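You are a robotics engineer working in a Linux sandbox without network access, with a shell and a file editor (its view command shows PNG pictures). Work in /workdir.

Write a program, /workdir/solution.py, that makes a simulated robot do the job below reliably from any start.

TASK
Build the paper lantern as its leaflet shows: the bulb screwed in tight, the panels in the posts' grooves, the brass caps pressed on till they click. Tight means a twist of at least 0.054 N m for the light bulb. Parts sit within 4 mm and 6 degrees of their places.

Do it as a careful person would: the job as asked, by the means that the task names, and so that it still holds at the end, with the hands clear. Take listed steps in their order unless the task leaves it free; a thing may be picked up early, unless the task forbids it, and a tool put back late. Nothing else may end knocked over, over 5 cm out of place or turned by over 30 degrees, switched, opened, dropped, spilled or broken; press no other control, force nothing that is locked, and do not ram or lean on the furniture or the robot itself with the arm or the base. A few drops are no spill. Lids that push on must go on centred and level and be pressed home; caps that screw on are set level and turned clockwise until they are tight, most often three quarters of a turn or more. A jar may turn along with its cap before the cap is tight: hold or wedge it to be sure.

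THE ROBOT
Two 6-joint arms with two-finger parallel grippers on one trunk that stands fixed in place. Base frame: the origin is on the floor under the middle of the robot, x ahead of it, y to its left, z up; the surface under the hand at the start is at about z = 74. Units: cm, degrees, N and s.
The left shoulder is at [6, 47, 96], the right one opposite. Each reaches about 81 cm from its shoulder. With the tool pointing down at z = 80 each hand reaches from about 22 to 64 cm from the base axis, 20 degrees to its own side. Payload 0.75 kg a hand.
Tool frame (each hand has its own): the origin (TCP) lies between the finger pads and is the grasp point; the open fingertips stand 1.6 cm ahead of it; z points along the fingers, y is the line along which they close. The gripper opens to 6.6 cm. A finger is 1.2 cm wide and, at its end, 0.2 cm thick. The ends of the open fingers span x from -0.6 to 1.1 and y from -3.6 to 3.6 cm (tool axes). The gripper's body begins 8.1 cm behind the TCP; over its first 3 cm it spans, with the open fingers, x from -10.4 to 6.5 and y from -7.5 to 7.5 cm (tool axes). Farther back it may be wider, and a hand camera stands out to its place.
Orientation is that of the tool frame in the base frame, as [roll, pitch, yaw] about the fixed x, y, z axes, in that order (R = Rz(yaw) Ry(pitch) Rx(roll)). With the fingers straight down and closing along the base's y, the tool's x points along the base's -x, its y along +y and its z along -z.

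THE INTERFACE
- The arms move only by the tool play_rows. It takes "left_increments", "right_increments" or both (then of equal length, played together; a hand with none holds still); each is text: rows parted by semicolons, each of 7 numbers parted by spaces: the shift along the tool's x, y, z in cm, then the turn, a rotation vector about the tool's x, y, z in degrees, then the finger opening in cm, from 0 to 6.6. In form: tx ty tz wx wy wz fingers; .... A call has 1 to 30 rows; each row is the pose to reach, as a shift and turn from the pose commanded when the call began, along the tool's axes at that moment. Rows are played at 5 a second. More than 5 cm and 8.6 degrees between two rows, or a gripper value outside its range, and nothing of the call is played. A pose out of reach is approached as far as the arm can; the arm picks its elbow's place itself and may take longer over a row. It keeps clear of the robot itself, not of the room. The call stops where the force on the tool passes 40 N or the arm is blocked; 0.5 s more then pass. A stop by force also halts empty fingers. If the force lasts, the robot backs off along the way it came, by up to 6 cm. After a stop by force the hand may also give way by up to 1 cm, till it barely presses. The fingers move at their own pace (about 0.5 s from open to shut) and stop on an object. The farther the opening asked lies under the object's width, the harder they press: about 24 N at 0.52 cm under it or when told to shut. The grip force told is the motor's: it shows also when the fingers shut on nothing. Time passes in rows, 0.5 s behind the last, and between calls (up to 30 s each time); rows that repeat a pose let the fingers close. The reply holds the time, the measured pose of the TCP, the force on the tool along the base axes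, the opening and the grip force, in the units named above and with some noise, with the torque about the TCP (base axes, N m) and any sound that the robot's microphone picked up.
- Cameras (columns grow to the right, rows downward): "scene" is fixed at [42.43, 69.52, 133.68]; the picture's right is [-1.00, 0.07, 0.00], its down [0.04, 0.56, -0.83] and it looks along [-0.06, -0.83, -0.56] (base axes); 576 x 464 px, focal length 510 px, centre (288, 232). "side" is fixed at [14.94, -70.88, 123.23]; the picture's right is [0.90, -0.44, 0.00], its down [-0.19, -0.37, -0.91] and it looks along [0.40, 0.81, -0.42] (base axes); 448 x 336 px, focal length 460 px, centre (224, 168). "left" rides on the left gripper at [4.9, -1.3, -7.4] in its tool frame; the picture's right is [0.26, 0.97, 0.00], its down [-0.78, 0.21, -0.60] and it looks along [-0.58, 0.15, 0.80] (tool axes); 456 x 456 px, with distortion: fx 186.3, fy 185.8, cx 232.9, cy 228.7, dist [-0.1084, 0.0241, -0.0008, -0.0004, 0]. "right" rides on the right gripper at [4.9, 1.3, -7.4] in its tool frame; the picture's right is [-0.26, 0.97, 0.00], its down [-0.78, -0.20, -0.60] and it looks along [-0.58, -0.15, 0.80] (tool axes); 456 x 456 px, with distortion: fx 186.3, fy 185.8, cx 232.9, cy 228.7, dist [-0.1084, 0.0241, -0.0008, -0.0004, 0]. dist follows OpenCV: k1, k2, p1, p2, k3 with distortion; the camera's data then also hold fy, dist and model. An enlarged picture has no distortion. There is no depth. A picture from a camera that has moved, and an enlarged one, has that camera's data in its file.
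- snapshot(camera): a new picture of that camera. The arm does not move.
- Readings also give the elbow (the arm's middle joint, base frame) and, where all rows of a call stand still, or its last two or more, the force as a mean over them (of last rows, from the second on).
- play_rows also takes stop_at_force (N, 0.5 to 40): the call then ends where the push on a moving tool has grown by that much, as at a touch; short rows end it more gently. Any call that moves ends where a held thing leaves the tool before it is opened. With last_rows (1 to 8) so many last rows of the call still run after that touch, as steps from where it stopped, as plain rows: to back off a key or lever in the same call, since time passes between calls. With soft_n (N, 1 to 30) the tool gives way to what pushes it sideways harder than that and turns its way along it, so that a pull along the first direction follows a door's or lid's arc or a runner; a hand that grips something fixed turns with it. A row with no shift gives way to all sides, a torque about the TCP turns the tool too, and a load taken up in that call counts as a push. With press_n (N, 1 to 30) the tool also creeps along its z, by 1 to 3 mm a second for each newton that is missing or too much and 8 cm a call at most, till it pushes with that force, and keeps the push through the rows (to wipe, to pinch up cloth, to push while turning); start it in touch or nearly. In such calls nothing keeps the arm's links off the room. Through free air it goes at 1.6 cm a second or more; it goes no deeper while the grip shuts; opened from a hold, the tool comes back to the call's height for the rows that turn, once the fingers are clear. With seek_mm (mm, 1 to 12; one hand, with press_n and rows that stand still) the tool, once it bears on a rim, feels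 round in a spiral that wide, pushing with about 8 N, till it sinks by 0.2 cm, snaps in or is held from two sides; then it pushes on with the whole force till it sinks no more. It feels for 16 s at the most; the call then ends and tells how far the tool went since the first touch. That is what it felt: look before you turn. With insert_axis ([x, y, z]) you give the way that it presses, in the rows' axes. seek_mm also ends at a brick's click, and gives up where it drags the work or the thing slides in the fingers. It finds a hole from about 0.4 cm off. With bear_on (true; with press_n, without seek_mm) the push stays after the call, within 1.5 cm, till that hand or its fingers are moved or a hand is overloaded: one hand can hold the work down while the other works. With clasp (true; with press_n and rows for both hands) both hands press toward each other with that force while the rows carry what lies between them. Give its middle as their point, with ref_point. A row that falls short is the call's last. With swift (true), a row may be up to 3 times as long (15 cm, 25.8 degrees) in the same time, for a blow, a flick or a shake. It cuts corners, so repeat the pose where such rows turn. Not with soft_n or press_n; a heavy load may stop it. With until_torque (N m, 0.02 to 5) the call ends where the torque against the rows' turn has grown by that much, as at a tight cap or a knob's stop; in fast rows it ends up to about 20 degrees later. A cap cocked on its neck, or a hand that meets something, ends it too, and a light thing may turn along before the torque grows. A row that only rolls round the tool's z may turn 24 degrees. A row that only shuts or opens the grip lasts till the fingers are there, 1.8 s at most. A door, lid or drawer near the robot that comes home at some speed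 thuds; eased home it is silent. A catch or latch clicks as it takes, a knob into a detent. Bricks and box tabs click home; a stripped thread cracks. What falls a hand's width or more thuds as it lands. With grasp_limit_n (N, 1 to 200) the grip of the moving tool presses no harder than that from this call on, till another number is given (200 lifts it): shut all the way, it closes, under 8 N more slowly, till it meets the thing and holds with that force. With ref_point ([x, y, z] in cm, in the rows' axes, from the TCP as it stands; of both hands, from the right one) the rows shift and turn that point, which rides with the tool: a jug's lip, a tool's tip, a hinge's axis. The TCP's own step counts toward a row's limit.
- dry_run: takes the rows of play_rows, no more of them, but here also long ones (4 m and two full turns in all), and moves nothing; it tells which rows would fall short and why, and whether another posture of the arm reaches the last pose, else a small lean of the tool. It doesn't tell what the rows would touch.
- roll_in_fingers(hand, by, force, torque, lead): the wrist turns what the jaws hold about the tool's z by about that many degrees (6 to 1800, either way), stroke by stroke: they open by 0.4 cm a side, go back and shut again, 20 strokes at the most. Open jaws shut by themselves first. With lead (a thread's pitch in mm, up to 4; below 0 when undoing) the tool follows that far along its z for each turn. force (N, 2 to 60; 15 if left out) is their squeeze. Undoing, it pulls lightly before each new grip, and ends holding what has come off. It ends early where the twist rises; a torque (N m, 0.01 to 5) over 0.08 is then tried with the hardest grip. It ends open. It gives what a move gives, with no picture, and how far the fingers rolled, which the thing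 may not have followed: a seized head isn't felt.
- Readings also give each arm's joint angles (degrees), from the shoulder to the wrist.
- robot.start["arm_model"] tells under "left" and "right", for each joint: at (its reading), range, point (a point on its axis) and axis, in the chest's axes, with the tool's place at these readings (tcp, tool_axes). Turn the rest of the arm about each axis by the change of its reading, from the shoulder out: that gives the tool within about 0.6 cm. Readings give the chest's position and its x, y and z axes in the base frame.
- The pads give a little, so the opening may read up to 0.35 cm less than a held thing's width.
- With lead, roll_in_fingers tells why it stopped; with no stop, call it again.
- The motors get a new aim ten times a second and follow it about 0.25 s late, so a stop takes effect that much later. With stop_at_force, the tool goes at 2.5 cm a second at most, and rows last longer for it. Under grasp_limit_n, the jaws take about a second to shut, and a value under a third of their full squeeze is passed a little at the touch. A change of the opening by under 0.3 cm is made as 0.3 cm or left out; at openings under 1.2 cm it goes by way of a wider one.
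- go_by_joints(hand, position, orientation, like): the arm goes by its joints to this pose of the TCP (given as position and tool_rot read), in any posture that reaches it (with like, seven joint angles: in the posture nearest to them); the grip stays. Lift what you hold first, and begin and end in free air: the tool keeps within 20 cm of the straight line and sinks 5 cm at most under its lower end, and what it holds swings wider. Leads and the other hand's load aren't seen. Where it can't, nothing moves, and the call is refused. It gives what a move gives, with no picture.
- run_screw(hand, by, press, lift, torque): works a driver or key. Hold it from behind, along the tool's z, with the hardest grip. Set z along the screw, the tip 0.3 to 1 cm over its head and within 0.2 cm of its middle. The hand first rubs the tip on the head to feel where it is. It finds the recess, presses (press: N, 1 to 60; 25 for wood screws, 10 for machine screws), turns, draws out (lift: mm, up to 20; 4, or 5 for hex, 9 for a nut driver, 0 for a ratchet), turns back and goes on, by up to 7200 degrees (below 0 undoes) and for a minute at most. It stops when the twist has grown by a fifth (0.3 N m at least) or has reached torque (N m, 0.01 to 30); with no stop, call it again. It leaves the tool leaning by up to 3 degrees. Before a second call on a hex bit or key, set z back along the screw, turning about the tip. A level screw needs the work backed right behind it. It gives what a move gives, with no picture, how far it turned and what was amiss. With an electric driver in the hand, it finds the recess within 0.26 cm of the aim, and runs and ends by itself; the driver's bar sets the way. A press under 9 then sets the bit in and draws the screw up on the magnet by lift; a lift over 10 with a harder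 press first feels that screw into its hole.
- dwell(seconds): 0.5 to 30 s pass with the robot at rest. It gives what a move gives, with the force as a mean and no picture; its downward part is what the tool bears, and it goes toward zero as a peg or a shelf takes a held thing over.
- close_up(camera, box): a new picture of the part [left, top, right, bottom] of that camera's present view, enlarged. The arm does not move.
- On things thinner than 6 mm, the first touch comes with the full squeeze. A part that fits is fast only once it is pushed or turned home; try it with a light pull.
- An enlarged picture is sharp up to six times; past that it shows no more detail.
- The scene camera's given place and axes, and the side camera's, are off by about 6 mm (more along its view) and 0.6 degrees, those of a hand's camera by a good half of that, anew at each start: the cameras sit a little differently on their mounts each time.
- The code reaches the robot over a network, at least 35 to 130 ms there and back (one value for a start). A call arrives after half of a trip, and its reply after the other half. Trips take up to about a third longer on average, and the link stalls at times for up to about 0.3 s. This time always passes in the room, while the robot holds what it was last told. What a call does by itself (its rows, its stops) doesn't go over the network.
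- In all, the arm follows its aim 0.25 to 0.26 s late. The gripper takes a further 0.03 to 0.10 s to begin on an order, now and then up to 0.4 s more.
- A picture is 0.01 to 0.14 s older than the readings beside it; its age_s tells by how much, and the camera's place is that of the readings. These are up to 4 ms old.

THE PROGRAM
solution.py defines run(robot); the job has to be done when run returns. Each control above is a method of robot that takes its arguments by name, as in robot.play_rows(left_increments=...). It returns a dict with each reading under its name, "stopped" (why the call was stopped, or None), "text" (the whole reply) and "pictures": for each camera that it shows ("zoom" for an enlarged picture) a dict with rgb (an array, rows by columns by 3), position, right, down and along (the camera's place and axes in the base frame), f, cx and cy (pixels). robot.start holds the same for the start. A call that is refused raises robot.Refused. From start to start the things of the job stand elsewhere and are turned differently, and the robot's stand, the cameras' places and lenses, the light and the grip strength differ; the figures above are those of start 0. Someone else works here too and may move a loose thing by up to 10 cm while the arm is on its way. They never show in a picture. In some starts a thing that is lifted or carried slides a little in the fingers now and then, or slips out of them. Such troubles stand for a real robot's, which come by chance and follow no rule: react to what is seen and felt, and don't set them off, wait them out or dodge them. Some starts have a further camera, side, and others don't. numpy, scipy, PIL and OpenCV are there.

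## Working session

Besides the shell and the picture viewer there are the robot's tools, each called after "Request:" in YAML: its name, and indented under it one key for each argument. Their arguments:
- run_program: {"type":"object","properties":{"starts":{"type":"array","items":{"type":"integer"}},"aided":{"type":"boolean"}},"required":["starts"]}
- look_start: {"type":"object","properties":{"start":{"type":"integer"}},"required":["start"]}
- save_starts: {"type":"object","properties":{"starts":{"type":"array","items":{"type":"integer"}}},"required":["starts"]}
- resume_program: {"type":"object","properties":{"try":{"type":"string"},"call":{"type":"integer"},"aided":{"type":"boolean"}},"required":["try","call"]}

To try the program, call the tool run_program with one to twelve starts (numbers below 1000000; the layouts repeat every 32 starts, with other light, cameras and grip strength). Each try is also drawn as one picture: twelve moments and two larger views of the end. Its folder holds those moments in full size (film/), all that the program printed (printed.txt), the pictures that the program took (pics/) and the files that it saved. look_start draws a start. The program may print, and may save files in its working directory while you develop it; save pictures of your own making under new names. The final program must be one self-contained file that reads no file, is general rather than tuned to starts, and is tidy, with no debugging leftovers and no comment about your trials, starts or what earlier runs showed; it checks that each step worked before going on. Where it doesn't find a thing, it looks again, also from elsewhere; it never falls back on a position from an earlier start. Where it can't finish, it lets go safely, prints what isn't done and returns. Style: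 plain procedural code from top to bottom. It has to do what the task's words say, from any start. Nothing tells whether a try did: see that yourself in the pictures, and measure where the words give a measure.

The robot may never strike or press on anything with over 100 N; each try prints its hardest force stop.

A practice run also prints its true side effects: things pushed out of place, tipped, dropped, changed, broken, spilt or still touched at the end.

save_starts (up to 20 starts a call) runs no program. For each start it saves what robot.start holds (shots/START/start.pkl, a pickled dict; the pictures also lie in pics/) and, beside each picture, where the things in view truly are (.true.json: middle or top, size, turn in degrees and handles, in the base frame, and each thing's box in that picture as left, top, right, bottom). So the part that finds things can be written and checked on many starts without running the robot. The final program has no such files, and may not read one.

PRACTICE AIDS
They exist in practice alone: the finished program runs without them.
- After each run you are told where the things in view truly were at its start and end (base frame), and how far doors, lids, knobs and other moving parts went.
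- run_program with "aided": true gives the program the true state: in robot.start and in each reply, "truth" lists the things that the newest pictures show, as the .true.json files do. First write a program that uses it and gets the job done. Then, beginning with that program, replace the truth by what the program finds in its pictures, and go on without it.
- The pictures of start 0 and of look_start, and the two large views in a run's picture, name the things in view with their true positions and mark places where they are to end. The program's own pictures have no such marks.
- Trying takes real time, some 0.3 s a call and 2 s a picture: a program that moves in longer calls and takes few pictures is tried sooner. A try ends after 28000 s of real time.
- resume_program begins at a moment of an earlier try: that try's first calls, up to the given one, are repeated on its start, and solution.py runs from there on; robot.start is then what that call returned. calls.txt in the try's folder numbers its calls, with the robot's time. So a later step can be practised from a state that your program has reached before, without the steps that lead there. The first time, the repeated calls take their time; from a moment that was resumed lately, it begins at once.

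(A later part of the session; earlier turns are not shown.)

```bash
cd /workdir && cat src/e_*.py src/f_*.py
```

```text
# ---------------------------------------------------------------- keeping clear of things

FAR = 6.0
GROUND = [(np.eye(4), np.array([((20, -120, 60), (120, 120, TABLE - 0.01))])),
          (np.eye(4), np.array([((-30, -70, 70), (18.5, 70, 84))]))]


def box_list(bodies):
    """The poses of the middles of all the bodies' boxes, and their half sizes."""
    return (np.concatenate([pose[..., None, :, :] @ shift(*boxes.mean(1).T) for pose, boxes in bodies], -3),
            np.concatenate([(boxes[:, 1] - boxes[:, 0]) / 2 for _, boxes in bodies]))


def gaps(moving, fixed, far=FAR):
    """For each of the moving bodies' stacked poses, their distance from the fixed boxes (by separating axes)."""
    (a, half_a), (b, half_b) = box_list(moving), fixed
    local = ((a[:, :, None, None, :3, 3] - b[:, None, :3, 3]) @ b[:, :3, :3])[..., 0, :]
    rough = np.linalg.norm(np.maximum(np.abs(local) - half_b, 0), axis=-1) - np.linalg.norm(half_a, axis=1)[:, None]
    n, k, m = np.nonzero(rough < far)
    own = np.swapaxes(a[n, k, :3, :3], 1, 2) @ b[m, :3, :3]
    square = np.broadcast_to(np.eye(3), own.shape)
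    axes = unit(np.concatenate([square, own, np.cross(square[:, :, None], own[:, None] + 1e-7).reshape(-1, 9, 3)], 1))
    apart = (np.abs(axes @ local[n, k, m, :, None]) - np.abs(axes) @ half_b[m, :, None]
             - np.abs(axes @ np.swapaxes(own, 1, 2)) @ half_a[k, :, None])
    result = np.full(len(a), far)
    np.minimum.at(result, n, apart.max(1)[:, 0])
    return result


def grown(bodies, margin):
    return [(pose, boxes + np.array([[-margin], [margin]])) for pose, boxes in bodies]


def holder_of(cell, name):
    while name is not None and name not in HANDS:
        name = cell["parents"][name]
    return name


def arm_at(cell, hand, q, opening=None):
    """The bodies of an arm at these joint angles, with the part that it holds."""
    arm, links = cell["arms"][hand], link_poses(shoulder(cell, hand), q)
    bodies = arm_bodies(hand, links, arm["width"] if opening is None else opening)
    return bodies + [(links[6] @ cell["poses"][name], shape_of(name)["boxes"]) for name in [arm["holds"]] if name]


def loose_bodies(cell, without=()):
    return [(pose_of(cell, name), shape_of(name)["boxes"]) for name in parts(cell)
            if name not in without and cell["parents"][name] not in without and not holder_of(cell, name)]


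def room(cell, without=(), more=()):
    """The boxes of everything but the arms."""
    return box_list(GROUND + cell["scenery"] + cell["ceiling"] + loose_bodies(cell, without) + list(more))


def other_arm(cell, hand):
    return grown(arm_at(cell, OTHER[hand], joints(cell, OTHER[hand])), 2.0)


# ---------------------------------------------------------------- finding a way

JOINT_REACH = np.array([45, 45, 35, 20, 22, 12])


def finely(way, step=1.0):
    """More postures along a way through the joints' space, so that no part of the arm goes far between two."""
    way = np.asarray(way)
    along = np.r_[0, np.cumsum(np.linalg.norm(np.diff(way, axis=0) * JOINT_REACH, axis=1) + 1e-6)]
    places = np.union1d(along, np.arange(0, along[-1], step))
    return np.stack([np.interp(places, along, joint) for joint in way.T], 1)


def straight_way(cell, hand, start, end):
    count = int(np.linalg.norm(start[:3, 3] - end[:3, 3]) / 0.7) + 3
    return posture(shoulder(cell, hand), between(start, end, np.linspace(0, 1, count)))


def find_way(cell, hand, goal, margin, fixed):
    """Postures that lead to the goal with a margin, which may be less near tight ends. None if there are none."""
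    base, rng = shoulder(cell, hand), cell["random"]
    ends = np.array([joints(cell, hand), goal])
    tools = forward(base, ends)
    tight = gaps(arm_at(cell, hand, ends), fixed)

    def clear(qs):
        from_ends = np.linalg.norm((qs[:, None] - ends) * JOINT_REACH, axis=2)
        needed = np.minimum(margin, (tight - 0.15 + 0.1 * from_ends).min(1))
        return gaps(arm_at(cell, hand, qs), fixed, margin + 0.1) >= needed

    if clear(finely(ends, 1.5)).all():
        return ends
    beside = [shift(0, 0, up) @ tools @ shift(0, 0, -back) for up in (0, 3, 7, 12, 18) for back in (0, 3, 8)][1:]
    around = (ends[0] + rng.uniform(size=(90, 1)) * (ends[1] - ends[0])
              + DEG * rng.normal((0, -18, 0, 0, 0, 0), (14, 14, 18, 20, 22, 22), (90, 6)))
    nodes = np.concatenate([posture(base, np.concatenate(beside)), around])
    nodes = np.concatenate([ends, nodes[(joint_room(nodes) > -8 * DEG) & clear(nodes)]])
    cost = np.linalg.norm((nodes[:, None] - nodes) * JOINT_REACH, axis=2) + 4
    checked = set()
    for _ in range(500):
        before = dijkstra(cost, indices=0, return_predecessors=True)[1]
        if before[1] < 0:
            break
        route = [1]
        while route[0]:
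            route.insert(0, before[route[0]])
        for a, b in zip(route, route[1:]):
            if (a, b) not in checked and not clear(finely(nodes[[a, b]], 1.5)).all():
                cost[a, b] = cost[b, a] = np.inf
                break
            checked.add((a, b))
        else:
            return nodes[route]
    return None


# ---------------------------------------------------------------- moving
# A joint trails its command: by its friction, in the direction that it last turned, and by what it
# sags. Both grow with the lever of the hand's weight. What is left over is learned on the spot as a trim.

FRICTION = DEG * np.array([[0.11, 0.03, 0.2, 0.17, 0.22, 0.12], [0, 0.016, 0.0075, 0, 0, 0]])
SAG = DEG * np.array([[0, 0.18, 0, 0, 0, 0], [0, 0.027, 0.013, 0.06, 0.03, 0]])
STIFFNESS = np.array([43, 265, 227, 10.4, 37, 10.4]) * 100
PARKED = {"left": DEG * np.array([-55, -45, 105, 0, 100, 0]), "right": DEG * np.array([55, -45, 105, 0, 100, 0])}


def torques(links, point, force):
    return np.r_[force, np.cross(point, force)] @ joint_twists(links)


def give(cell, hand, links, force):
    """How far the joints give way when the hand exerts a force at the foot of what it holds, or at its tips."""
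    held = cell["arms"][hand]["holds"]
    return torques(links, (links[6] @ (cell["poses"][held] if held else shift(0.3, 0, FINGER_TIP)))[:3, 3], force) / STIFFNESS


def aim_for(cell, hand, q):
    """The command that brings an arm to a true posture."""
    arm, links = cell["arms"][hand], link_poses(shoulder(cell, hand), q)
    levers = torques(links, apply(links[6], (0, 0, -12)), Z)
    lag = arm["way"] * (FRICTION[0] + FRICTION[1] * np.abs(levers)) + SAG[0] + SAG[1] * levers
    return q - joints(cell, hand) + arm["read"] + lag + arm["trim"] + give(cell, hand, links, arm["lift"] * Z)


def play(cell, hand, aims, opening=None, **options):
    """Sends rows that command these joint angles. Gives the robot's last reply."""
    arm = cell["arms"][hand]
    if opening is not None:
        arm["opening"] = opening
    for first in range(0, len(aims), 30):
        chunk = aims[first:first + 30]
        steps = inverse(forward(SHOULDER[hand], arm["aim"])) @ forward(SHOULDER[hand], chunk)
        rows = [np.r_[to_twist(step) / (1, 1, 1, DEG, DEG, DEG), arm["opening"]] for step in steps]
        text = "; ".join(" ".join(f"{value:.4f}" for value in row) for row in rows)
        reply = note(cell, cell["robot"].play_rows(**{hand + "_increments": text}, **options))
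        arm["aim"] = chunk[-1]
        if reply["stopped"]:
            restate_aim(cell, hand)
        if arm["holds"] and arm["width"] < 0.2:
            name, arm["holds"], arm["lift"] = arm["holds"], None, 0
            lose(cell, name)
            raise RuntimeError(f"{name} is no longer in the hand")
        if reply["stopped"]:
            break
    return reply


def restate_aim(cell, hand):
    """After the robot has moved or stopped by itself, commands the pose at which the hand is."""
    arm = cell["arms"][hand]
    arm.update(trim=np.zeros(6), way=np.zeros(6), goal=joints(cell, hand))
    arm["aim"] = aim_for(cell, hand, arm["goal"])
    tool = forward(SHOULDER[hand], arm["aim"])
    angles = np.insert(arm["aim"] * JOINT_SIGN[hand] / DEG, 2, 0)
    try:
        note(cell, cell["robot"].go_by_joints(hand=hand, position=tool[:3, 3].tolist(), like=angles.tolist(),
                                              orientation=Rotation.from_matrix(tool[:3, :3]).as_euler("xyz", True).tolist()))
    except cell["robot"].Refused:
        pass


def follow(cell, hand, way, pace=3.0, hold=0, **options):
    """Moves along a way of true postures, by about pace cm a row. Gives the robot's last reply."""
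    arm = cell["arms"][hand]
    way = finely(way, 0.5)
    aims, arm["goal"] = [arm["aim"]], way[-1]
    for before, q in zip(way, way[1:]):
        arm["way"] = np.clip(arm["way"] + (q - before) / (0.05 * DEG), -1, 1)
        arm["trim"] = arm["trim"] * np.exp(-np.abs(q - before).max() / (30 * DEG))
        aims.append(aim_for(cell, hand, q))
    tools = forward(SHOULDER[hand], np.array(aims))
    steps = np.abs(np.diff(aims, axis=0)).max(1) / (2.0 * DEG)
    for k, step in enumerate(inverse(tools[:-1]) @ tools[1:]):
        twist = to_twist(step)
        steps[k] = max(steps[k], np.linalg.norm(twist[:3]), np.linalg.norm(twist[3:]) / (1.8 * DEG)) + 1e-9
    along = np.r_[0, np.cumsum(steps)]
    count = int(along[-1] / pace) + 1
    share = np.arange(1, count + 1) / count
    places = np.r_[share - 0.5 * np.sin(2 * np.pi * share) / (2 * np.pi), np.ones(hold)] * along[-1]
    return play(cell, hand, np.stack([np.interp(places, along, joint) for joint in np.array(aims).T], 1), **options)


def go_straight(cell, hand, pose, pace=1.5, **options):
    return follow(cell, hand, straight_way(cell, hand, pose_of(cell, hand), pose), pace, **options)


def push(cell, hand, steps, pace=0.8, **options):
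    """Goes on from the last goal through tool poses, each with a force that the hand exerts if it is held there."""
    qs = [posture(shoulder(cell, hand), tool) for tool, _ in steps]
    way = [q + give(cell, hand, link_poses(shoulder(cell, hand), q), force) for q, (_, force) in zip(qs, steps)]
    return follow(cell, hand, [cell["arms"][hand]["goal"]] + way, pace, **options)


def settle(cell, hand, pose, tolerance=0.2, point=(0, 0, 0), tries=4):
    """Brings a point of the tool, in free air, to where it is with the tool at this pose."""
    arm, goal = cell["arms"][hand], posture(shoulder(cell, hand), pose)
    go_straight(cell, hand, pose, 1.2)
    for _ in range(tries):
        if np.linalg.norm(apply(pose_of(cell, hand), point) - apply(pose, point)) < tolerance:
            break
        miss = goal - joints(cell, hand)
        arm["trim"] = arm["trim"] + np.clip(0.5 * miss, -0.5 * DEG, 0.5 * DEG)
        follow(cell, hand, [joints(cell, hand), goal], 1.5)


def set_fingers(cell, hand, opening, **options):
    return play(cell, hand, np.array([cell["arms"][hand]["aim"]] * 3), opening, **options)


def travel(cell, hand, goal, pace=3.0, **options):
    """Goes to a posture round all that is known. Tells whether the hand got there."""
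    for margin in (2.5, 1.6, 1.0):
        way = find_way(cell, hand, goal, margin, room(cell, more=other_arm(cell, hand)))
        if way is not None:
            return not follow(cell, hand, way, pace * min(1, margin / 2), **options)["stopped"]
    return False


def make_room(cell, hand, postures):
    """Parks the other arm if this one, on its way through these postures, would come near it."""
    way = finely(np.concatenate([[joints(cell, hand)], postures]), 4.0)
    if gaps(arm_at(cell, hand, way), box_list(other_arm(cell, hand))).min() < 3:
        travel(cell, OTHER[hand], PARKED[OTHER[hand]])


# ---------------------------------------------------------------- measuring parts in pictures

LEAST_QUALITY = 0.42


def screens(cell, camera, name):
    """The bodies that may hide a part from a camera."""
    bodies = [(pose_of(cell, other), shape_of(other)["boxes"]) for other in parts(cell) if other != name]
    for hand in HANDS:
        links = link_poses(shoulder(cell, hand), joints(cell, hand))
        if camera == hand + " camera":
            bodies += finger_bodies(links[6], cell["arms"][hand]["width"], np.arange(0, 9.1, 0.75))
        else:
            bodies += arm_bodies(hand, links, cell["arms"][hand]["width"])
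    return bodies + GROUND + cell["scenery"][:2]


def sighting(cell, camera, name):
    """A part's pose before a camera, its sensitivity and covariance, and the screens in the part's axes."""
    pose, rows = relation(cell, camera, name)
    back = inverse(pose_of(cell, name))
    return (pose, rows, rows @ cell["doubt"] @ rows.T + PICTURE_DOUBT,
            [(back @ body, boxes) for body, boxes in screens(cell, camera, name)])


def measure(cell, view, name, leeway=None, least_count=0):
    """Improves all estimates by a part's edges in a picture. Gives the match's quality, None if it is hidden.

    Where the match is poor, the part may have moved within the leeway (a covariance).
    """
    pose, rows, spread, hiding = sighting(cell, view["camera"], name)
    shape = PLAIN_POST if name in cell["unread"] else shape_of(name)
    fit = match_shape(view, shape, pose, spread, hiding)
    if fit is None or fit["count"] < least_count:
        return None
    if fit["quality"] < 0.55 and leeway is not None:
        wider = match_shape(view, shape, pose, spread + leeway, hiding)
        if wider and wider["count"] > 60 and wider["quality"] > max(0.5, fit["quality"] + 0.15):
            loosen(cell, name, leeway)
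            fit, spread = wider, spread + leeway
    if fit["quality"] < LEAST_QUALITY or fit["surprise"] > 35:
        return 0.0
    absorb(cell, rows, spread, fit["information"], fit["twist"])
    return fit["quality"]


def slide_doubt(cell, name, shifts, turns_deg):
    """How a held part may move between the pads."""
    return doubt((shifts, 0.03, shifts), (1.2, turns_deg, 1.2), inverse(cell["poses"][name]))


def resting_doubt(name, pose, shifts, turn_deg):
    """How a part may move on the table."""
    middle = shift(*corners_of_shape(shape_of(name), pose).mean(0))
    return doubt((shifts, shifts, 0.02), (0.1, 0.1, turn_deg), inverse(pose) @ middle) + doubt(0.03, 2) * (kind_of(name) in LYING)


def leeway_of(cell, name):
    """How a part may have moved unnoticed."""
    if cell["parents"][name] in HANDS:
        return slide_doubt(cell, name, 0.7, 8)
    if cell["parents"][name] is None:
        return resting_doubt(name, pose_of(cell, name), 0.7, 7)
    return doubt(0.1, 2)


def zoom_box(cell, camera, points):
    """The box of a camera's picture that shows the points, or as many of them as it can."""
    lens = cell["lenses"][camera]
    pixels = np.clip(to_pixels(lens, apply(inverse(pose_of(cell, camera)), points)), 0, lens["size"])
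    low, high = pixels.min(0), pixels.max(0)
    half = lens["size"] / 2 * np.clip(((high - low) / lens["size"]).max(), 1 / 6, 1)
    middle = np.clip((low + high) / 2, half, lens["size"] - half)
    return np.round(np.r_[middle - half, middle + half]).astype(int)


def round_about(points, radius):
    return (np.reshape(points, (-1, 1, 3)) + radius * np.r_[np.eye(3), -np.eye(3)]).reshape(-1, 3)


def corners_of_shape(shape, pose):
    return apply(pose, list(itertools.product(*zip(shape["boxes"].min((0, 1)), shape["boxes"].max((0, 1))))))


def corners_of(cell, name):
    return corners_of_shape(shape_of(name), pose_of(cell, name))


def take_view(cell, camera, points):
    """An enlarged picture of the place where these points are."""
    reply = cell["robot"].close_up(camera=camera.split()[0], box=zoom_box(cell, camera, points).tolist())
    return make_view(camera, reply["pictures"]["zoom"])


def look(cell, camera, names, points):
    """Measures the parts in one picture of the points. Gives each part's quality."""
    view = take_view(cell, camera, points)
    return {name: measure(cell, view, name, leeway_of(cell, name)) for name in names}


# ---------------------------------------------------------------- choosing where to look from

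def imagine_view(cell, camera, points):
    lens, box = cell["lenses"][camera], zoom_box(cell, camera, points)
    scale = lens["size"][0] / (box[2] - box[0])
    return dict(lens, focal=lens["focal"] * scale, centre=(lens["centre"] - box[:2]) * scale)


def imagine_look(cell, camera, names, points):
    """Lessens the doubts as a picture would. Gives the number of edge samples of each part."""
    view, counts = imagine_view(cell, camera, points), []
    for name in names:
        pose, rows, spread, hiding = sighting(cell, camera, name)
        samples = edge_samples(view, shape_of(name), pose, hiding)
        counts.append(len(samples[0]))
        if counts[-1] >= 30:
            _, normals, motion = sample_motion(view, pose, *samples[:2])
            slopes = (normals[:, None] @ motion)[:, 0]
            absorb(cell, rows, spread, 0.4 * slopes.T @ (slopes / sample_variance(view, pose, samples)[:, None]))
    return counts


def viewpoints(cell, hand, point, distances, margin, keep_off=(), count=40):
    """Postures, well clear of everything, in which the hand's camera has a point in sight."""
    rng, n = cell["random"], 2500
    mount, base = cell["poses"][hand + " camera"], shoulder(cell, hand)
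    azimuth = heading(point - base[:3, 3]) + rng.normal(0, 50 * DEG, n)
    tools = (tool_turn(azimuth, rng.uniform(-25, 60, n) * DEG) @ turn_x(rng.normal(0, 20 * DEG, n))
             @ turn_z(rng.normal(0, 25 * DEG, n)))
    sight = unit(np.c_[rng.uniform(-0.5, 0.5, n), rng.uniform(-0.55, 0.25, n), np.ones(n)])
    target = apply(mount, sight * rng.uniform(*distances, (n, 1)))
    tools[:, :3, 3] = point - (tools[:, :3, :3] @ target[:, :, None])[..., 0]
    qs = posture(base, tools)
    qs = qs[joint_room(qs) > 3 * DEG][:10 * count]
    if len(qs) == 0:
        return qs
    fixed = room(cell, more=other_arm(cell, hand) + list(keep_off))
    return qs[gaps(arm_at(cell, hand, qs), fixed, margin + 0.1) > margin][:count]


def imagine_at(cell, hand, q):
    trial = copy_of(cell)
    set_reading(trial, hand, q - joints(cell, hand) + cell["arms"][hand]["read"])
    return trial


def joint_travel(cell, hand, q):
    return np.linalg.norm((q - joints(cell, hand)) * JOINT_REACH, axis=-1)


def go_look(cell, hand, q):
    return travel(cell, hand, q, hold=1, opening=6.6)


def calibrate(cell, hand):
    """Looks at the base from very different postures, till the hand's true pose follows from its joints."""
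    camera, done = hand + " camera", 0
    for _ in range(14):
        qs = viewpoints(cell, hand, apply(pose_of(cell, "base"), (0, 0, 3)), (20, 42), 5.5 if done < 3 else 4, count=120)
        gains = []
        for q in qs:
            trial = imagine_at(cell, hand, q)
            spread = sighting(trial, camera, "base")[2]
            shown = imagine_look(trial, camera, ["base"], corners_of(cell, "base"))[0]
            gains.append(np.linalg.slogdet(spread)[1] - np.linalg.slogdet(sighting(trial, camera, "base")[2])[1]
                         - 20 * (shown < 400) - joint_travel(cell, hand, q) / (6 if done < 2 else 60))
        if len(qs) and go_look(cell, hand, qs[np.argmax(gains)]):
            check_places(cell, ["base"] * (done < 4))
            border = 1 + 2 * point_doubt(cell, camera, "base", [(0, 0, 0)])
            seen = look(cell, camera, ["base"], round_about(corners_of(cell, "base"), border))["base"]
            done += bool(seen)
            check_places(cell, ["base"] * (not seen))
        if done == 8:
            return
    insist(done > 4, f"the {hand} hand does not see the base")


def sharpen(cell, name, against, points, tolerance, names, helper=None, keep_off=(), rounds=4):
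    """Looks at the named parts till some points of one are known well against another frame.

    The helper is a hand that may go elsewhere to look. Gives each part's best quality, None if it was hidden.
    """
    qualities, used = dict.fromkeys(names), set()
    for done in range(rounds):
        before = point_doubt(cell, against, name, points)
        if done and before < tolerance:
            break
        shown = round_about(np.concatenate([corners_of(cell, part) for part in names]), 0.6)
        options = [(camera, None) for camera in cell["lenses"] if camera not in used]
        if helper:
            middle = apply(pose_of(cell, name), points).mean(0)
            options += [(helper + " camera", q) for q in viewpoints(cell, helper, middle, (14, 34), 3, keep_off, 20)]
        worth = []
        for camera, q in options:
            trial = copy_of(cell) if q is None else imagine_at(cell, helper, q)
            imagine_look(trial, camera, names, shown)
            effort = 0 if q is None else 0.15 + joint_travel(cell, helper, q) / 400
            worth.append(np.log(before / max(point_doubt(trial, against, name, points), 0.8 * tolerance)) - effort)
        if not options or (done and max(worth) < 0.05):
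            break
        camera, q = options[np.argmax(worth)]
        if q is None or go_look(cell, helper, q):
            used.add(camera)
            for part, quality in look(cell, camera, names, shown).items():
                qualities[part] = quality if qualities[part] is None else max(qualities[part], quality or 0)
    return qualities
```

```bash
cd /workdir && cat src/g_*.py
```

```text
# ---------------------------------------------------------------- finding the parts: by colour, then by edges

KIT = ["base", "bulb", "frame"] + [f"{kind} {k}" for kind in ("post", "panel", "cap") for k in (1, 2, 3, 4)]
DARK, ORANGE, BRASS, PALE, WHITE = range(5)
LEAST_MERIT = 0.8
LOOKALIKES = {"racks": ["racks"], "base": ["frame"], "frame": ["base"], "bulb": ["base", "panel"], "cap": ["cap"],
              "post": ["post", "panel"]}
LYING = {"cap": shift(-1.35, 0, 0.85) @ turn_y(90 * DEG), "bulb": shift(-3.6, 0, 0.8) @ turn_y(79 * DEG)}


def grid_points(xs, ys, zs):
    return np.stack(combinations(xs, ys, zs), 1).astype(float)


def rim_points(x, y, z):
    points = grid_points(np.linspace(-x, x, 5), np.linspace(-y, y, 5), [z])
    return points[(np.abs(points[:, 0]) == x) | (np.abs(points[:, 1]) == y)]


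def all_round(count, period=2 * np.pi):
    return np.arange(count) * period / count


def colour_pattern(kind):
    """How a part may rest on the table, and probes (points, colour, weight) that tell it by its colours.

    The very first point is one that must show its colour.
    """
    if kind == "base":
        return turn_z(all_round(9, np.pi / 2)), [
            (grid_points([0, -0.8, 0.8], [0, -0.8, 0.8], [4]), PALE, 0.4), (rim_points(6.4, 6.4, 1.6), DARK, 0.7),
            (rim_points(8.8, 8.8, 1.2), DARK, -0.4)]
    if kind == "frame":
        return turn_z(all_round(18, np.pi)), [
            (grid_points([0, -2.5, 2.5], [0], [4]), DARK, 0.3), (rim_points(5.9, 5.9, 0.6), DARK, 0.8),
            (rim_points(7.8, 7.8, 0.5), DARK, -0.4), (grid_points([-2, 2], [-2.4, 0, 2.4], [0]), DARK, -0.25)]
    if kind == "racks":
        slots = [12, 16, 20, 24]
        return turn_z(np.arange(-6, 7, 2) * DEG), [
            (grid_points([0], [2.6, -2.6, 7.8, -7.8], [12, 3.5, 6, 9, 15]), ORANGE, 0.7),
            (grid_points([-2.4, 0, 2.4], [-10.4, -5.2, 0, 5.2, 10.4], [6, 14]), ORANGE, -0.3),
            (np.r_[grid_points(slots, [2.2, 4.5, 6.8], [13.5]), grid_points(slots, [-0.1, 9.1], [4, 8, 12])], ORANGE, 0.6),
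            (grid_points([10, 18, 26], [-1.8, 10.8], [6, 15]), ORANGE, -0.2)]
    if kind == "post":
        return np.r_[turn_z(all_round(60)) @ shift(-8, 0, 0.8) @ turn_y(90 * DEG), turn_z(all_round(6, np.pi / 2))], [
            (grid_points([0], [0], [8, 0.5, 3, 5.5, 10.5, 13, 15, 16.8]), ORANGE, 1.1),
            (np.r_[grid_points([0], [-2, 2], [1, 5, 10, 15]), grid_points([0], [0], [-1.5])], ORANGE, -0.6)]
    if kind == "bulb":
        return turn_z(all_round(24)) @ LYING[kind], [
            (np.r_[grid_points([0], [0], [3.6, 2.3, 6.6]), grid_points([0], [-1.1, 1.1], [3.6, 5.6])], WHITE, 1.0),
            (np.r_[grid_points([0], [-2.7, 2.7], [2, 5.5]), grid_points([0], [0], [-1, 8.8])], WHITE, -0.6),
            (grid_points([0], [-1.3, 1.3], [0.4]), WHITE, -0.2)]
    return np.r_[turn_z(all_round(24)) @ LYING[kind], [np.eye(4)]], [
        (np.r_[grid_points([0], [0], [1.35, 0.4, 2.3]), grid_points([0], [-0.55, 0.55], [0.25, 1, 1.85])], BRASS, 1.1),
        (np.r_[grid_points([0], [-1.5, 1.5], [0.3, 1.3, 2.3]), grid_points([0], [0], [-0.9, 3.5])], BRASS, -0.6)]


def colour_layers(rgb):
    """Redness, yellowness and brightness, which shade changes little."""
    logs = np.log(cv2.GaussianBlur(rgb, (0, 0), 0.7).astype(np.float32) + 10)
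    return np.array([logs[..., 0] - logs[..., 1], logs[..., 1] - logs[..., 2], logs.mean(2)])


def colour_maps(view):
    """For each colour of the kit, how much each pixel has it. They are judged against the wood of the table."""
    layers = colour_layers(view["rgb"])
    wood = (np.abs(layers[0] - 0.15) < 0.09) & (np.abs(layers[1] - 0.25) < 0.11) & (layers[2] > 4)
    table = np.median(layers[:, wood], axis=1) if wood.mean() > 0.03 else np.array([0.15, 0.25, 4.8])
    red, yellow, bright = layers - table[:, None, None]

    def over(value, softness):
        return np.clip(0.5 + value / softness, 0, 1)

    pale = over(-0.045 - red, 0.05) * over(-0.04 - yellow, 0.07)
    return np.array([
        over(1.1 * red - yellow - 0.1, 0.06) * over(red + 0.125, 0.04) * over(0.07 - yellow, 0.1) * over(0.3 - bright, 0.4),
        over(red - 0.11, 0.07) * over(1.5 * red + 0.08 - yellow, 0.1) * over(yellow, 0.1),
        over(yellow - 1.5 * red - 0.15, 0.12) * over(yellow - 0.14, 0.1),
        pale * over(bright + 0.45, 0.3), pale * over(bright - 0.12, 0.25)])


def covered(cell, view, bodies):
    """Which pixels of an enlarged picture show one of the bodies."""
    pixels = grid_points(np.arange(1, view["size"][0], 3), np.arange(1, view["size"][1], 3), [1])
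    ends = np.c_[(pixels[:, :2] - view["centre"]) / view["focal"], pixels[:, 2]] * 300
    hit = np.zeros(len(ends), bool)
    for body, boxes in bodies:
        camera = inverse(body) @ pose_of(cell, view["camera"])
        hit |= blocked(apply(camera, ends), camera[:3, 3], boxes)
    coarse = hit.reshape(len(range(1, view["size"][0], 3)), -1).T.astype(np.uint8)
    return cv2.resize(coarse, view["size"].tolist(), interpolation=cv2.INTER_NEAREST) > 0


def unexplained_colours(cell, view, kind):
    """The picture's colour maps without the known things that look like a kind of part."""
    known = [(pose_of(cell, name), shape_of(name)["boxes"]) for name in parts(cell, *LOOKALIKES[kind])
             if name not in cell["lost"]]
    known = grown(known, 0.45) + grown(cell["scenery"][:2], 1.5) * (kind != "cap")
    return colour_maps(view) * ~covered(cell, view, known + [(pose, boxes[:1]) for pose, boxes in cell["scenery"][2:]] * (kind == "cap"))


def colour_at(cell, view, colour_map, points):
    """How much of a colour the picture shows at points of the room; nothing where they lie outside it."""
    seen = apply(inverse(pose_of(cell, view["camera"])), points)
    pixels = np.clip(to_pixels(view, seen) + 0.5, 0, view["size"] - 1).astype(int)
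    return colour_map[pixels[..., 1], pixels[..., 0]] * inside_picture(view, seen, 0)


def colour_score(cell, view, maps, probes, poses):
    return sum(weight * colour_at(cell, view, maps[colour], apply(poses, points)).mean(-1)
               for points, colour, weight in probes)


def colour_guesses(cell, view, maps, kind, places):
    """Poses of a part at the places on the table, with how well each suits the picture's colours; best first."""
    rests, probes = colour_pattern(kind)
    middles = np.unique(apply(rests, probes[0][0][0]).round(), axis=0)
    places = places[colour_at(cell, view, maps[probes[0][1]], places[:, None] + middles).max(1) > 0.3]
    scores = np.array([colour_score(cell, view, maps, probes, shift(*places.T) @ rest) for rest in rests])
    rest, place = np.unravel_index(np.argsort(-scores.ravel())[:6000], scores.shape)
    return shift(*places[place].T) @ rests[rest], scores[rest, place], places[place]


def enter_part(cell, camera, name, pose):
    """Enters a part about where a camera shows it."""
    if name == "base" and name in cell["poses"]:
        pose = max(pose @ turn_z(all_round(4)), key=lambda turned: turned[:3, 0] @ cell["poses"][name][:3, 0])
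    corners = corners_of_shape(shape_of(name), pose)
    axes, error = inverse(pose) @ shift(*corners.mean(0)), min(0.3 + 0.05 * np.ptp(corners, axis=0).max(), 1.2)
    set_frame(cell, name, pose, doubt((8, 8, 0.02), (0.1, 0.1, 40), axes) + doubt(0.03, 2) * (kind_of(name) in LYING))
    rows = relation(cell, camera, name)[1]
    near = doubt((error, error, 50), (200, 200, 2 if name == "racks" else 9), axes)
    absorb(cell, rows, rows @ cell["doubt"] @ rows.T + PICTURE_DOUBT, np.linalg.inv(near))
    if kind_of(name) == "post":
        cell["unread"][name] = np.zeros(2)


def fill_racks(cell):
    for name, place in SLOTS.items():
        loose = doubt((0.15, 0.08, 0.03), (2, 0.15, 0.7)) if "panel" in name else doubt((0.08, 0.08, 0.03), (0.5, 0.5, 2))
        set_frame(cell, name, place, loose, "racks")
    cell["unread"] = {post: np.zeros(2) for post in parts(cell, "post")}


def examine(cell, camera, name, guess, spot):
    """Takes a close picture of a guess, and enters the part if both its edges and its colours are there."""
    kind, corners = kind_of(name), corners_of_shape(shape_of(name), guess)
    view = take_view(cell, camera, round_about(np.r_[corners, corners + 15 * Z * (name == "racks")], 1.8))
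    maps, probes = unexplained_colours(cell, view, kind), colour_pattern(kind)[1]
    places = grid_points(*[np.arange(-2, 2.1, 0.2) + value for value in spot[:2]], [TABLE])
    poses, scores, _ = colour_guesses(cell, view, maps, kind, places)
    poses, best, best_merit = poses[scores > max(0.3, scores.max(initial=0) - 0.4)], None, LEAST_MERIT
    for _ in range(12):
        if len(poses) == 0:
            break
        trial = copy_of(cell)
        enter_part(trial, camera, name, poses[0])
        quality = measure(trial, view, name, least_count=45) or 0
        merit = quality + 0.5 * colour_score(trial, view, maps, probes, pose_of(trial, name))
        middle = corners_of(trial, name).mean(0)[None] * (1, 1, 0) + TABLE * Z
        if quality and merit > best_merit and free_places(trial, middle, 0.3, [name, *cell["lost"]], False)[0]:
            best, best_merit = trial, merit
        poses = poses[np.trace(poses[:, :3, :3] @ poses[0, :3, :3].T, axis1=1, axis2=2) < 1 + 2 * np.cos(20 * DEG)]
    if best:
        cell.update(best)
    return best is not None


def free_places(cell, places, radius, without, scenery=True):
    """Which places on the table have no known thing within a radius."""
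    poses, halves = box_list(GROUND[1:] + cell["scenery"] * scenery + loose_bodies(cell, without))
    local = ((places[:, None, None] + 1.2 * Z - poses[:, None, :3, 3]) @ poses[:, :3, :3])[:, :, 0]
    return np.linalg.norm(np.maximum(np.abs(local) - halves, 0), axis=2).min(1) > radius


def search_view(cell, camera, missing, places):
    """Looks for the missing parts in one camera's picture of these places. Gives those that are still missing."""
    view = take_view(cell, camera, places)
    missing = list(missing)
    for kind in dict.fromkeys(kind_of(name) for name in missing):
        poses, scores, spots = colour_guesses(cell, view, unexplained_colours(cell, view, kind), kind,
                                              places[free_places(cell, places, 0.5, missing)])
        left, misses = scores > 0.42, 0
        while left.any() and misses < 3 and kind in map(kind_of, missing):
            best, name = np.argmax(left), next(name for name in missing if kind_of(name) == kind)
            if examine(cell, camera, name, poses[best], spots[best]):
                missing.remove(name)
            else:
                misses += 1
            left &= np.linalg.norm(spots - spots[best], axis=1) > (2.4 if kind == "cap" else 5)
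    return missing


def in_sight(cell, camera, points, name=None):
    """Which points, of the room or within a part, a camera sees, and not from too far."""
    pose = pose_of(cell, camera)
    seen = apply(inverse(pose), points)
    lens = cell["lenses"][camera]
    sighted = inside_picture(lens, seen, 20) & (np.linalg.norm(seen, axis=1) < lens["focal"][0] / 3.6)
    for body, boxes in screens(cell, camera, name):
        sighted &= ~blocked(apply(inverse(body), points), apply(inverse(body), pose[:3, 3]), boxes)
    return sighted


def bench(cell):
    """The places on the table where a part of the kit may be."""
    if "racks" in cell["poses"]:
        return apply(pose_of(cell, "racks"), grid_points(np.arange(-9, 34, 0.5), np.arange(-46, 28, 0.5), [0]))
    return grid_points(np.arange(23, 72, 0.5), np.arange(-62, 48, 0.5), [TABLE])


def fixed_cameras(cell):
    return [camera for camera in cell["lenses"] if camera.split()[0] not in HANDS]


def free_hands(cell):
    return [hand for hand in HANDS if not cell["arms"][hand]["holds"]]


def find_parts(cell, missing, near=None, rounds=10):
    """Searches the table, or its part near a point, for parts. Gives those that were not found."""
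    places = bench(cell)
    places = places if near is None else places[np.linalg.norm(places - near, axis=1) < 16]
    samples = cell["random"].permutation(places)[::20]
    samples = samples[free_places(cell, samples, 1, missing)] + Z
    unseen = np.ones(len(samples))
    cameras = fixed_cameras(cell) + [hand + " camera" for hand in HANDS if near is not None]
    for turn in range((len(cameras) + rounds) * (len(samples) > 0)):
        if not missing:
            break
        if turn < len(cameras):
            camera = cameras[turn]
        else:
            target = samples[cell["random"].choice(len(samples), p=unseen / unseen.sum())]
            options = [(hand, q) for hand in free_hands(cell) for q in viewpoints(cell, hand, target, (28, 48), 4, count=20)]
            if not options:
                continue
            hand, q = max(options, key=lambda option: unseen @ in_sight(
                imagine_at(cell, *option), option[0] + " camera", samples))
            if not go_look(cell, hand, q):
                continue
            camera = hand + " camera"
        sighted = in_sight(cell, camera, samples)
        if sighted.any():
            unseen[sighted] *= 0.15 if turn >= len(cameras) else 0.5
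            missing = search_view(cell, camera, missing, places[cKDTree(samples[sighted]).query(places)[0] < 5])
    return missing


def is_at(cell, name, pose, parent):
    """Looks whether a lost part is at this pose on a parent, and enters it there if so."""
    trial = copy_of(cell)
    set_frame(trial, name, pose, doubt(0.15, 2), parent)
    if (sharpen(trial, name, parent, shape_of(name)["boxes"][0], 0.05, [name], rounds=2)[name] or 0) > 0.6:
        cell.update(trial)
    return name not in cell["lost"]


def locate_lost(cell):
    """Seeks each lost part where it was taken from, near where it was lost, and then anywhere."""
    for name, spot in list(cell["lost"].items()):
        if not (name in cell["taken from"] and is_at(cell, name, *cell["taken from"][name])):
            insist(kind_of(name) in LOOKALIKES and not (find_parts(cell, [name], spot, 5) and find_parts(cell, [name])),
                   f"{name} is not found")
        if name in cell["unread"]:
            read_grooves(cell)


def check_places(cell, names):
    """Looks with the fixed cameras whether parts are still where they were, and seeks those that are not."""
    for name in names:
        points, quality = round_about(corners_of(cell, name), 1.5), None
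        inner = (corners_of(cell, name) + corners_of(cell, name).mean(0)) / 2
        for camera in fixed_cameras(cell):
            if not quality and in_sight(cell, camera, inner, name).mean() > 0.7:
                quality = look(cell, camera, [name], points)[name]
        if quality == 0:
            lose(cell, name)
    locate_lost(cell)


def set_scenery(cell):
    """Keeps the arms off what is no part of the job: the leaflets behind the kit and the other kits beside it."""
    if "racks" not in cell["poses"]:
        cell["scenery"], cell["ceiling"] = [], [(np.eye(4), np.array([((22, -90, 70), (90, 90, 93)),
                                                                       ((66, -90, 70), (90, 90, 108))], float))]
        return
    rack = pose_of(cell, "racks")
    leaning = np.array([((0, -50, 0), (12, 70, 34))], float)
    cell["scenery"] = [(rack @ shift(33.7, 0, 0) @ turn_y(28 * DEG), leaning),
                       (rack @ shift(28, -120, 0) @ turn_y(28 * DEG), leaning),
                       (rack, np.array([((-1, -110, 0), (20, -43.2, 8.6)), ((-2, -110, 0), (20.7, -42.7, 1.7)),
                                        ((-9, -110, 0), (-1, -53, 5)), ((-1.8, -36.6, 0), (2.7, -32.5, 2)),
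                                        ((2.5, 15.2, 0), (26, 38, 5.5)), ((-9, 32, 0), (34, 90, 12))], float))]
    cell["ceiling"] = []


# ---------------------------------------------------------------- which way the posts' grooves face
# Of two opposite sides of a post, just one is grooved. So each side that is seen tells about one axis.

def sides_in_view(cell, view, name):
    """For each side of a post, rows of three pixels: on its middle line and on the strips beside a groove there."""
    pose, _, _, hiding = sighting(cell, view["camera"], name)
    sides = []
    for turn in turn_z(all_round(4)):
        side = pose @ turn
        points = edge_samples(view, GROOVE_LINE, side, [(turn.T @ body, boxes) for body, boxes in grown(hiding, 0.4)])[0]
        eye = inverse(side)[:3, 3]
        width = 0.6 * np.cos(heading(eye)) * view["focal"][0] / np.linalg.norm(eye - 9 * Z)
        points = points[np.full(len(points), width > 4 and abs(heading(eye)) < 55 * DEG)]
        sides.append(to_pixels(view, apply(side, points[:, None] + np.outer((0, -0.55, 0.55), Y))))
    return sides


def note_grooves(cell, view, name):
    """Adds a picture's evidence on a post's grooves; with enough of it, turns the post's axes to face them."""
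    signs, red = cell["unread"][name].copy(), np.log(cv2.GaussianBlur(view["rgb"], (0, 0), 0.7)[..., 0] + 10.0)
    for k, pixels in enumerate(sides_in_view(cell, view, name)):
        if len(pixels):
            columns, rows = np.clip(pixels + 0.5, 0, view["size"] - 1).astype(int).T
            darker = np.median((red[rows[1:], columns[1:]] - red[rows[0], columns[0]]).min(0))
            signs[k % 2] += np.clip((darker - 0.22) / 0.18, -1, 1) * min(len(pixels) / 25, 1) * (1 if k < 2 else -1)
    cell["unread"][name] = signs
    if np.abs(signs).min() > 0.7:
        turn_frame(cell, name, heading(np.sign(signs)) - np.pi / 4)
        del cell["unread"][name]


def read_grooves(cell):
    for _ in range(8):
        posts = list(cell["unread"])
        if not posts:
            return
        shown = round_about(np.concatenate([corners_of(cell, post) for post in posts]), 0.5)
        options = [(hand, q) for hand in free_hands(cell) for q in viewpoints(cell, hand, shown.mean(0), (16, 36), 3, count=25)]
        worth = []
        for hand, q in options:
            trial = imagine_at(cell, hand, q)
            view = imagine_view(trial, hand + " camera", shown)
            news = [min(len(pixels) / 30, 1) for post in posts for k, pixels in enumerate(sides_in_view(trial, view, post))
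                    if abs(cell["unread"][post][k % 2]) <= 0.7]
            worth.append(sum(news) - joint_travel(cell, hand, q) / 200)
        hand, q = options[np.argmax(worth)] if options else (None, None)
        if hand and go_look(cell, hand, q):
            view = take_view(cell, hand + " camera", shown)
            for post in [post for post in posts if measure(cell, view, post, leeway_of(cell, post))]:
                note_grooves(cell, view, post)
    insist(not cell["unread"], "the grooves of the posts are not seen")
```

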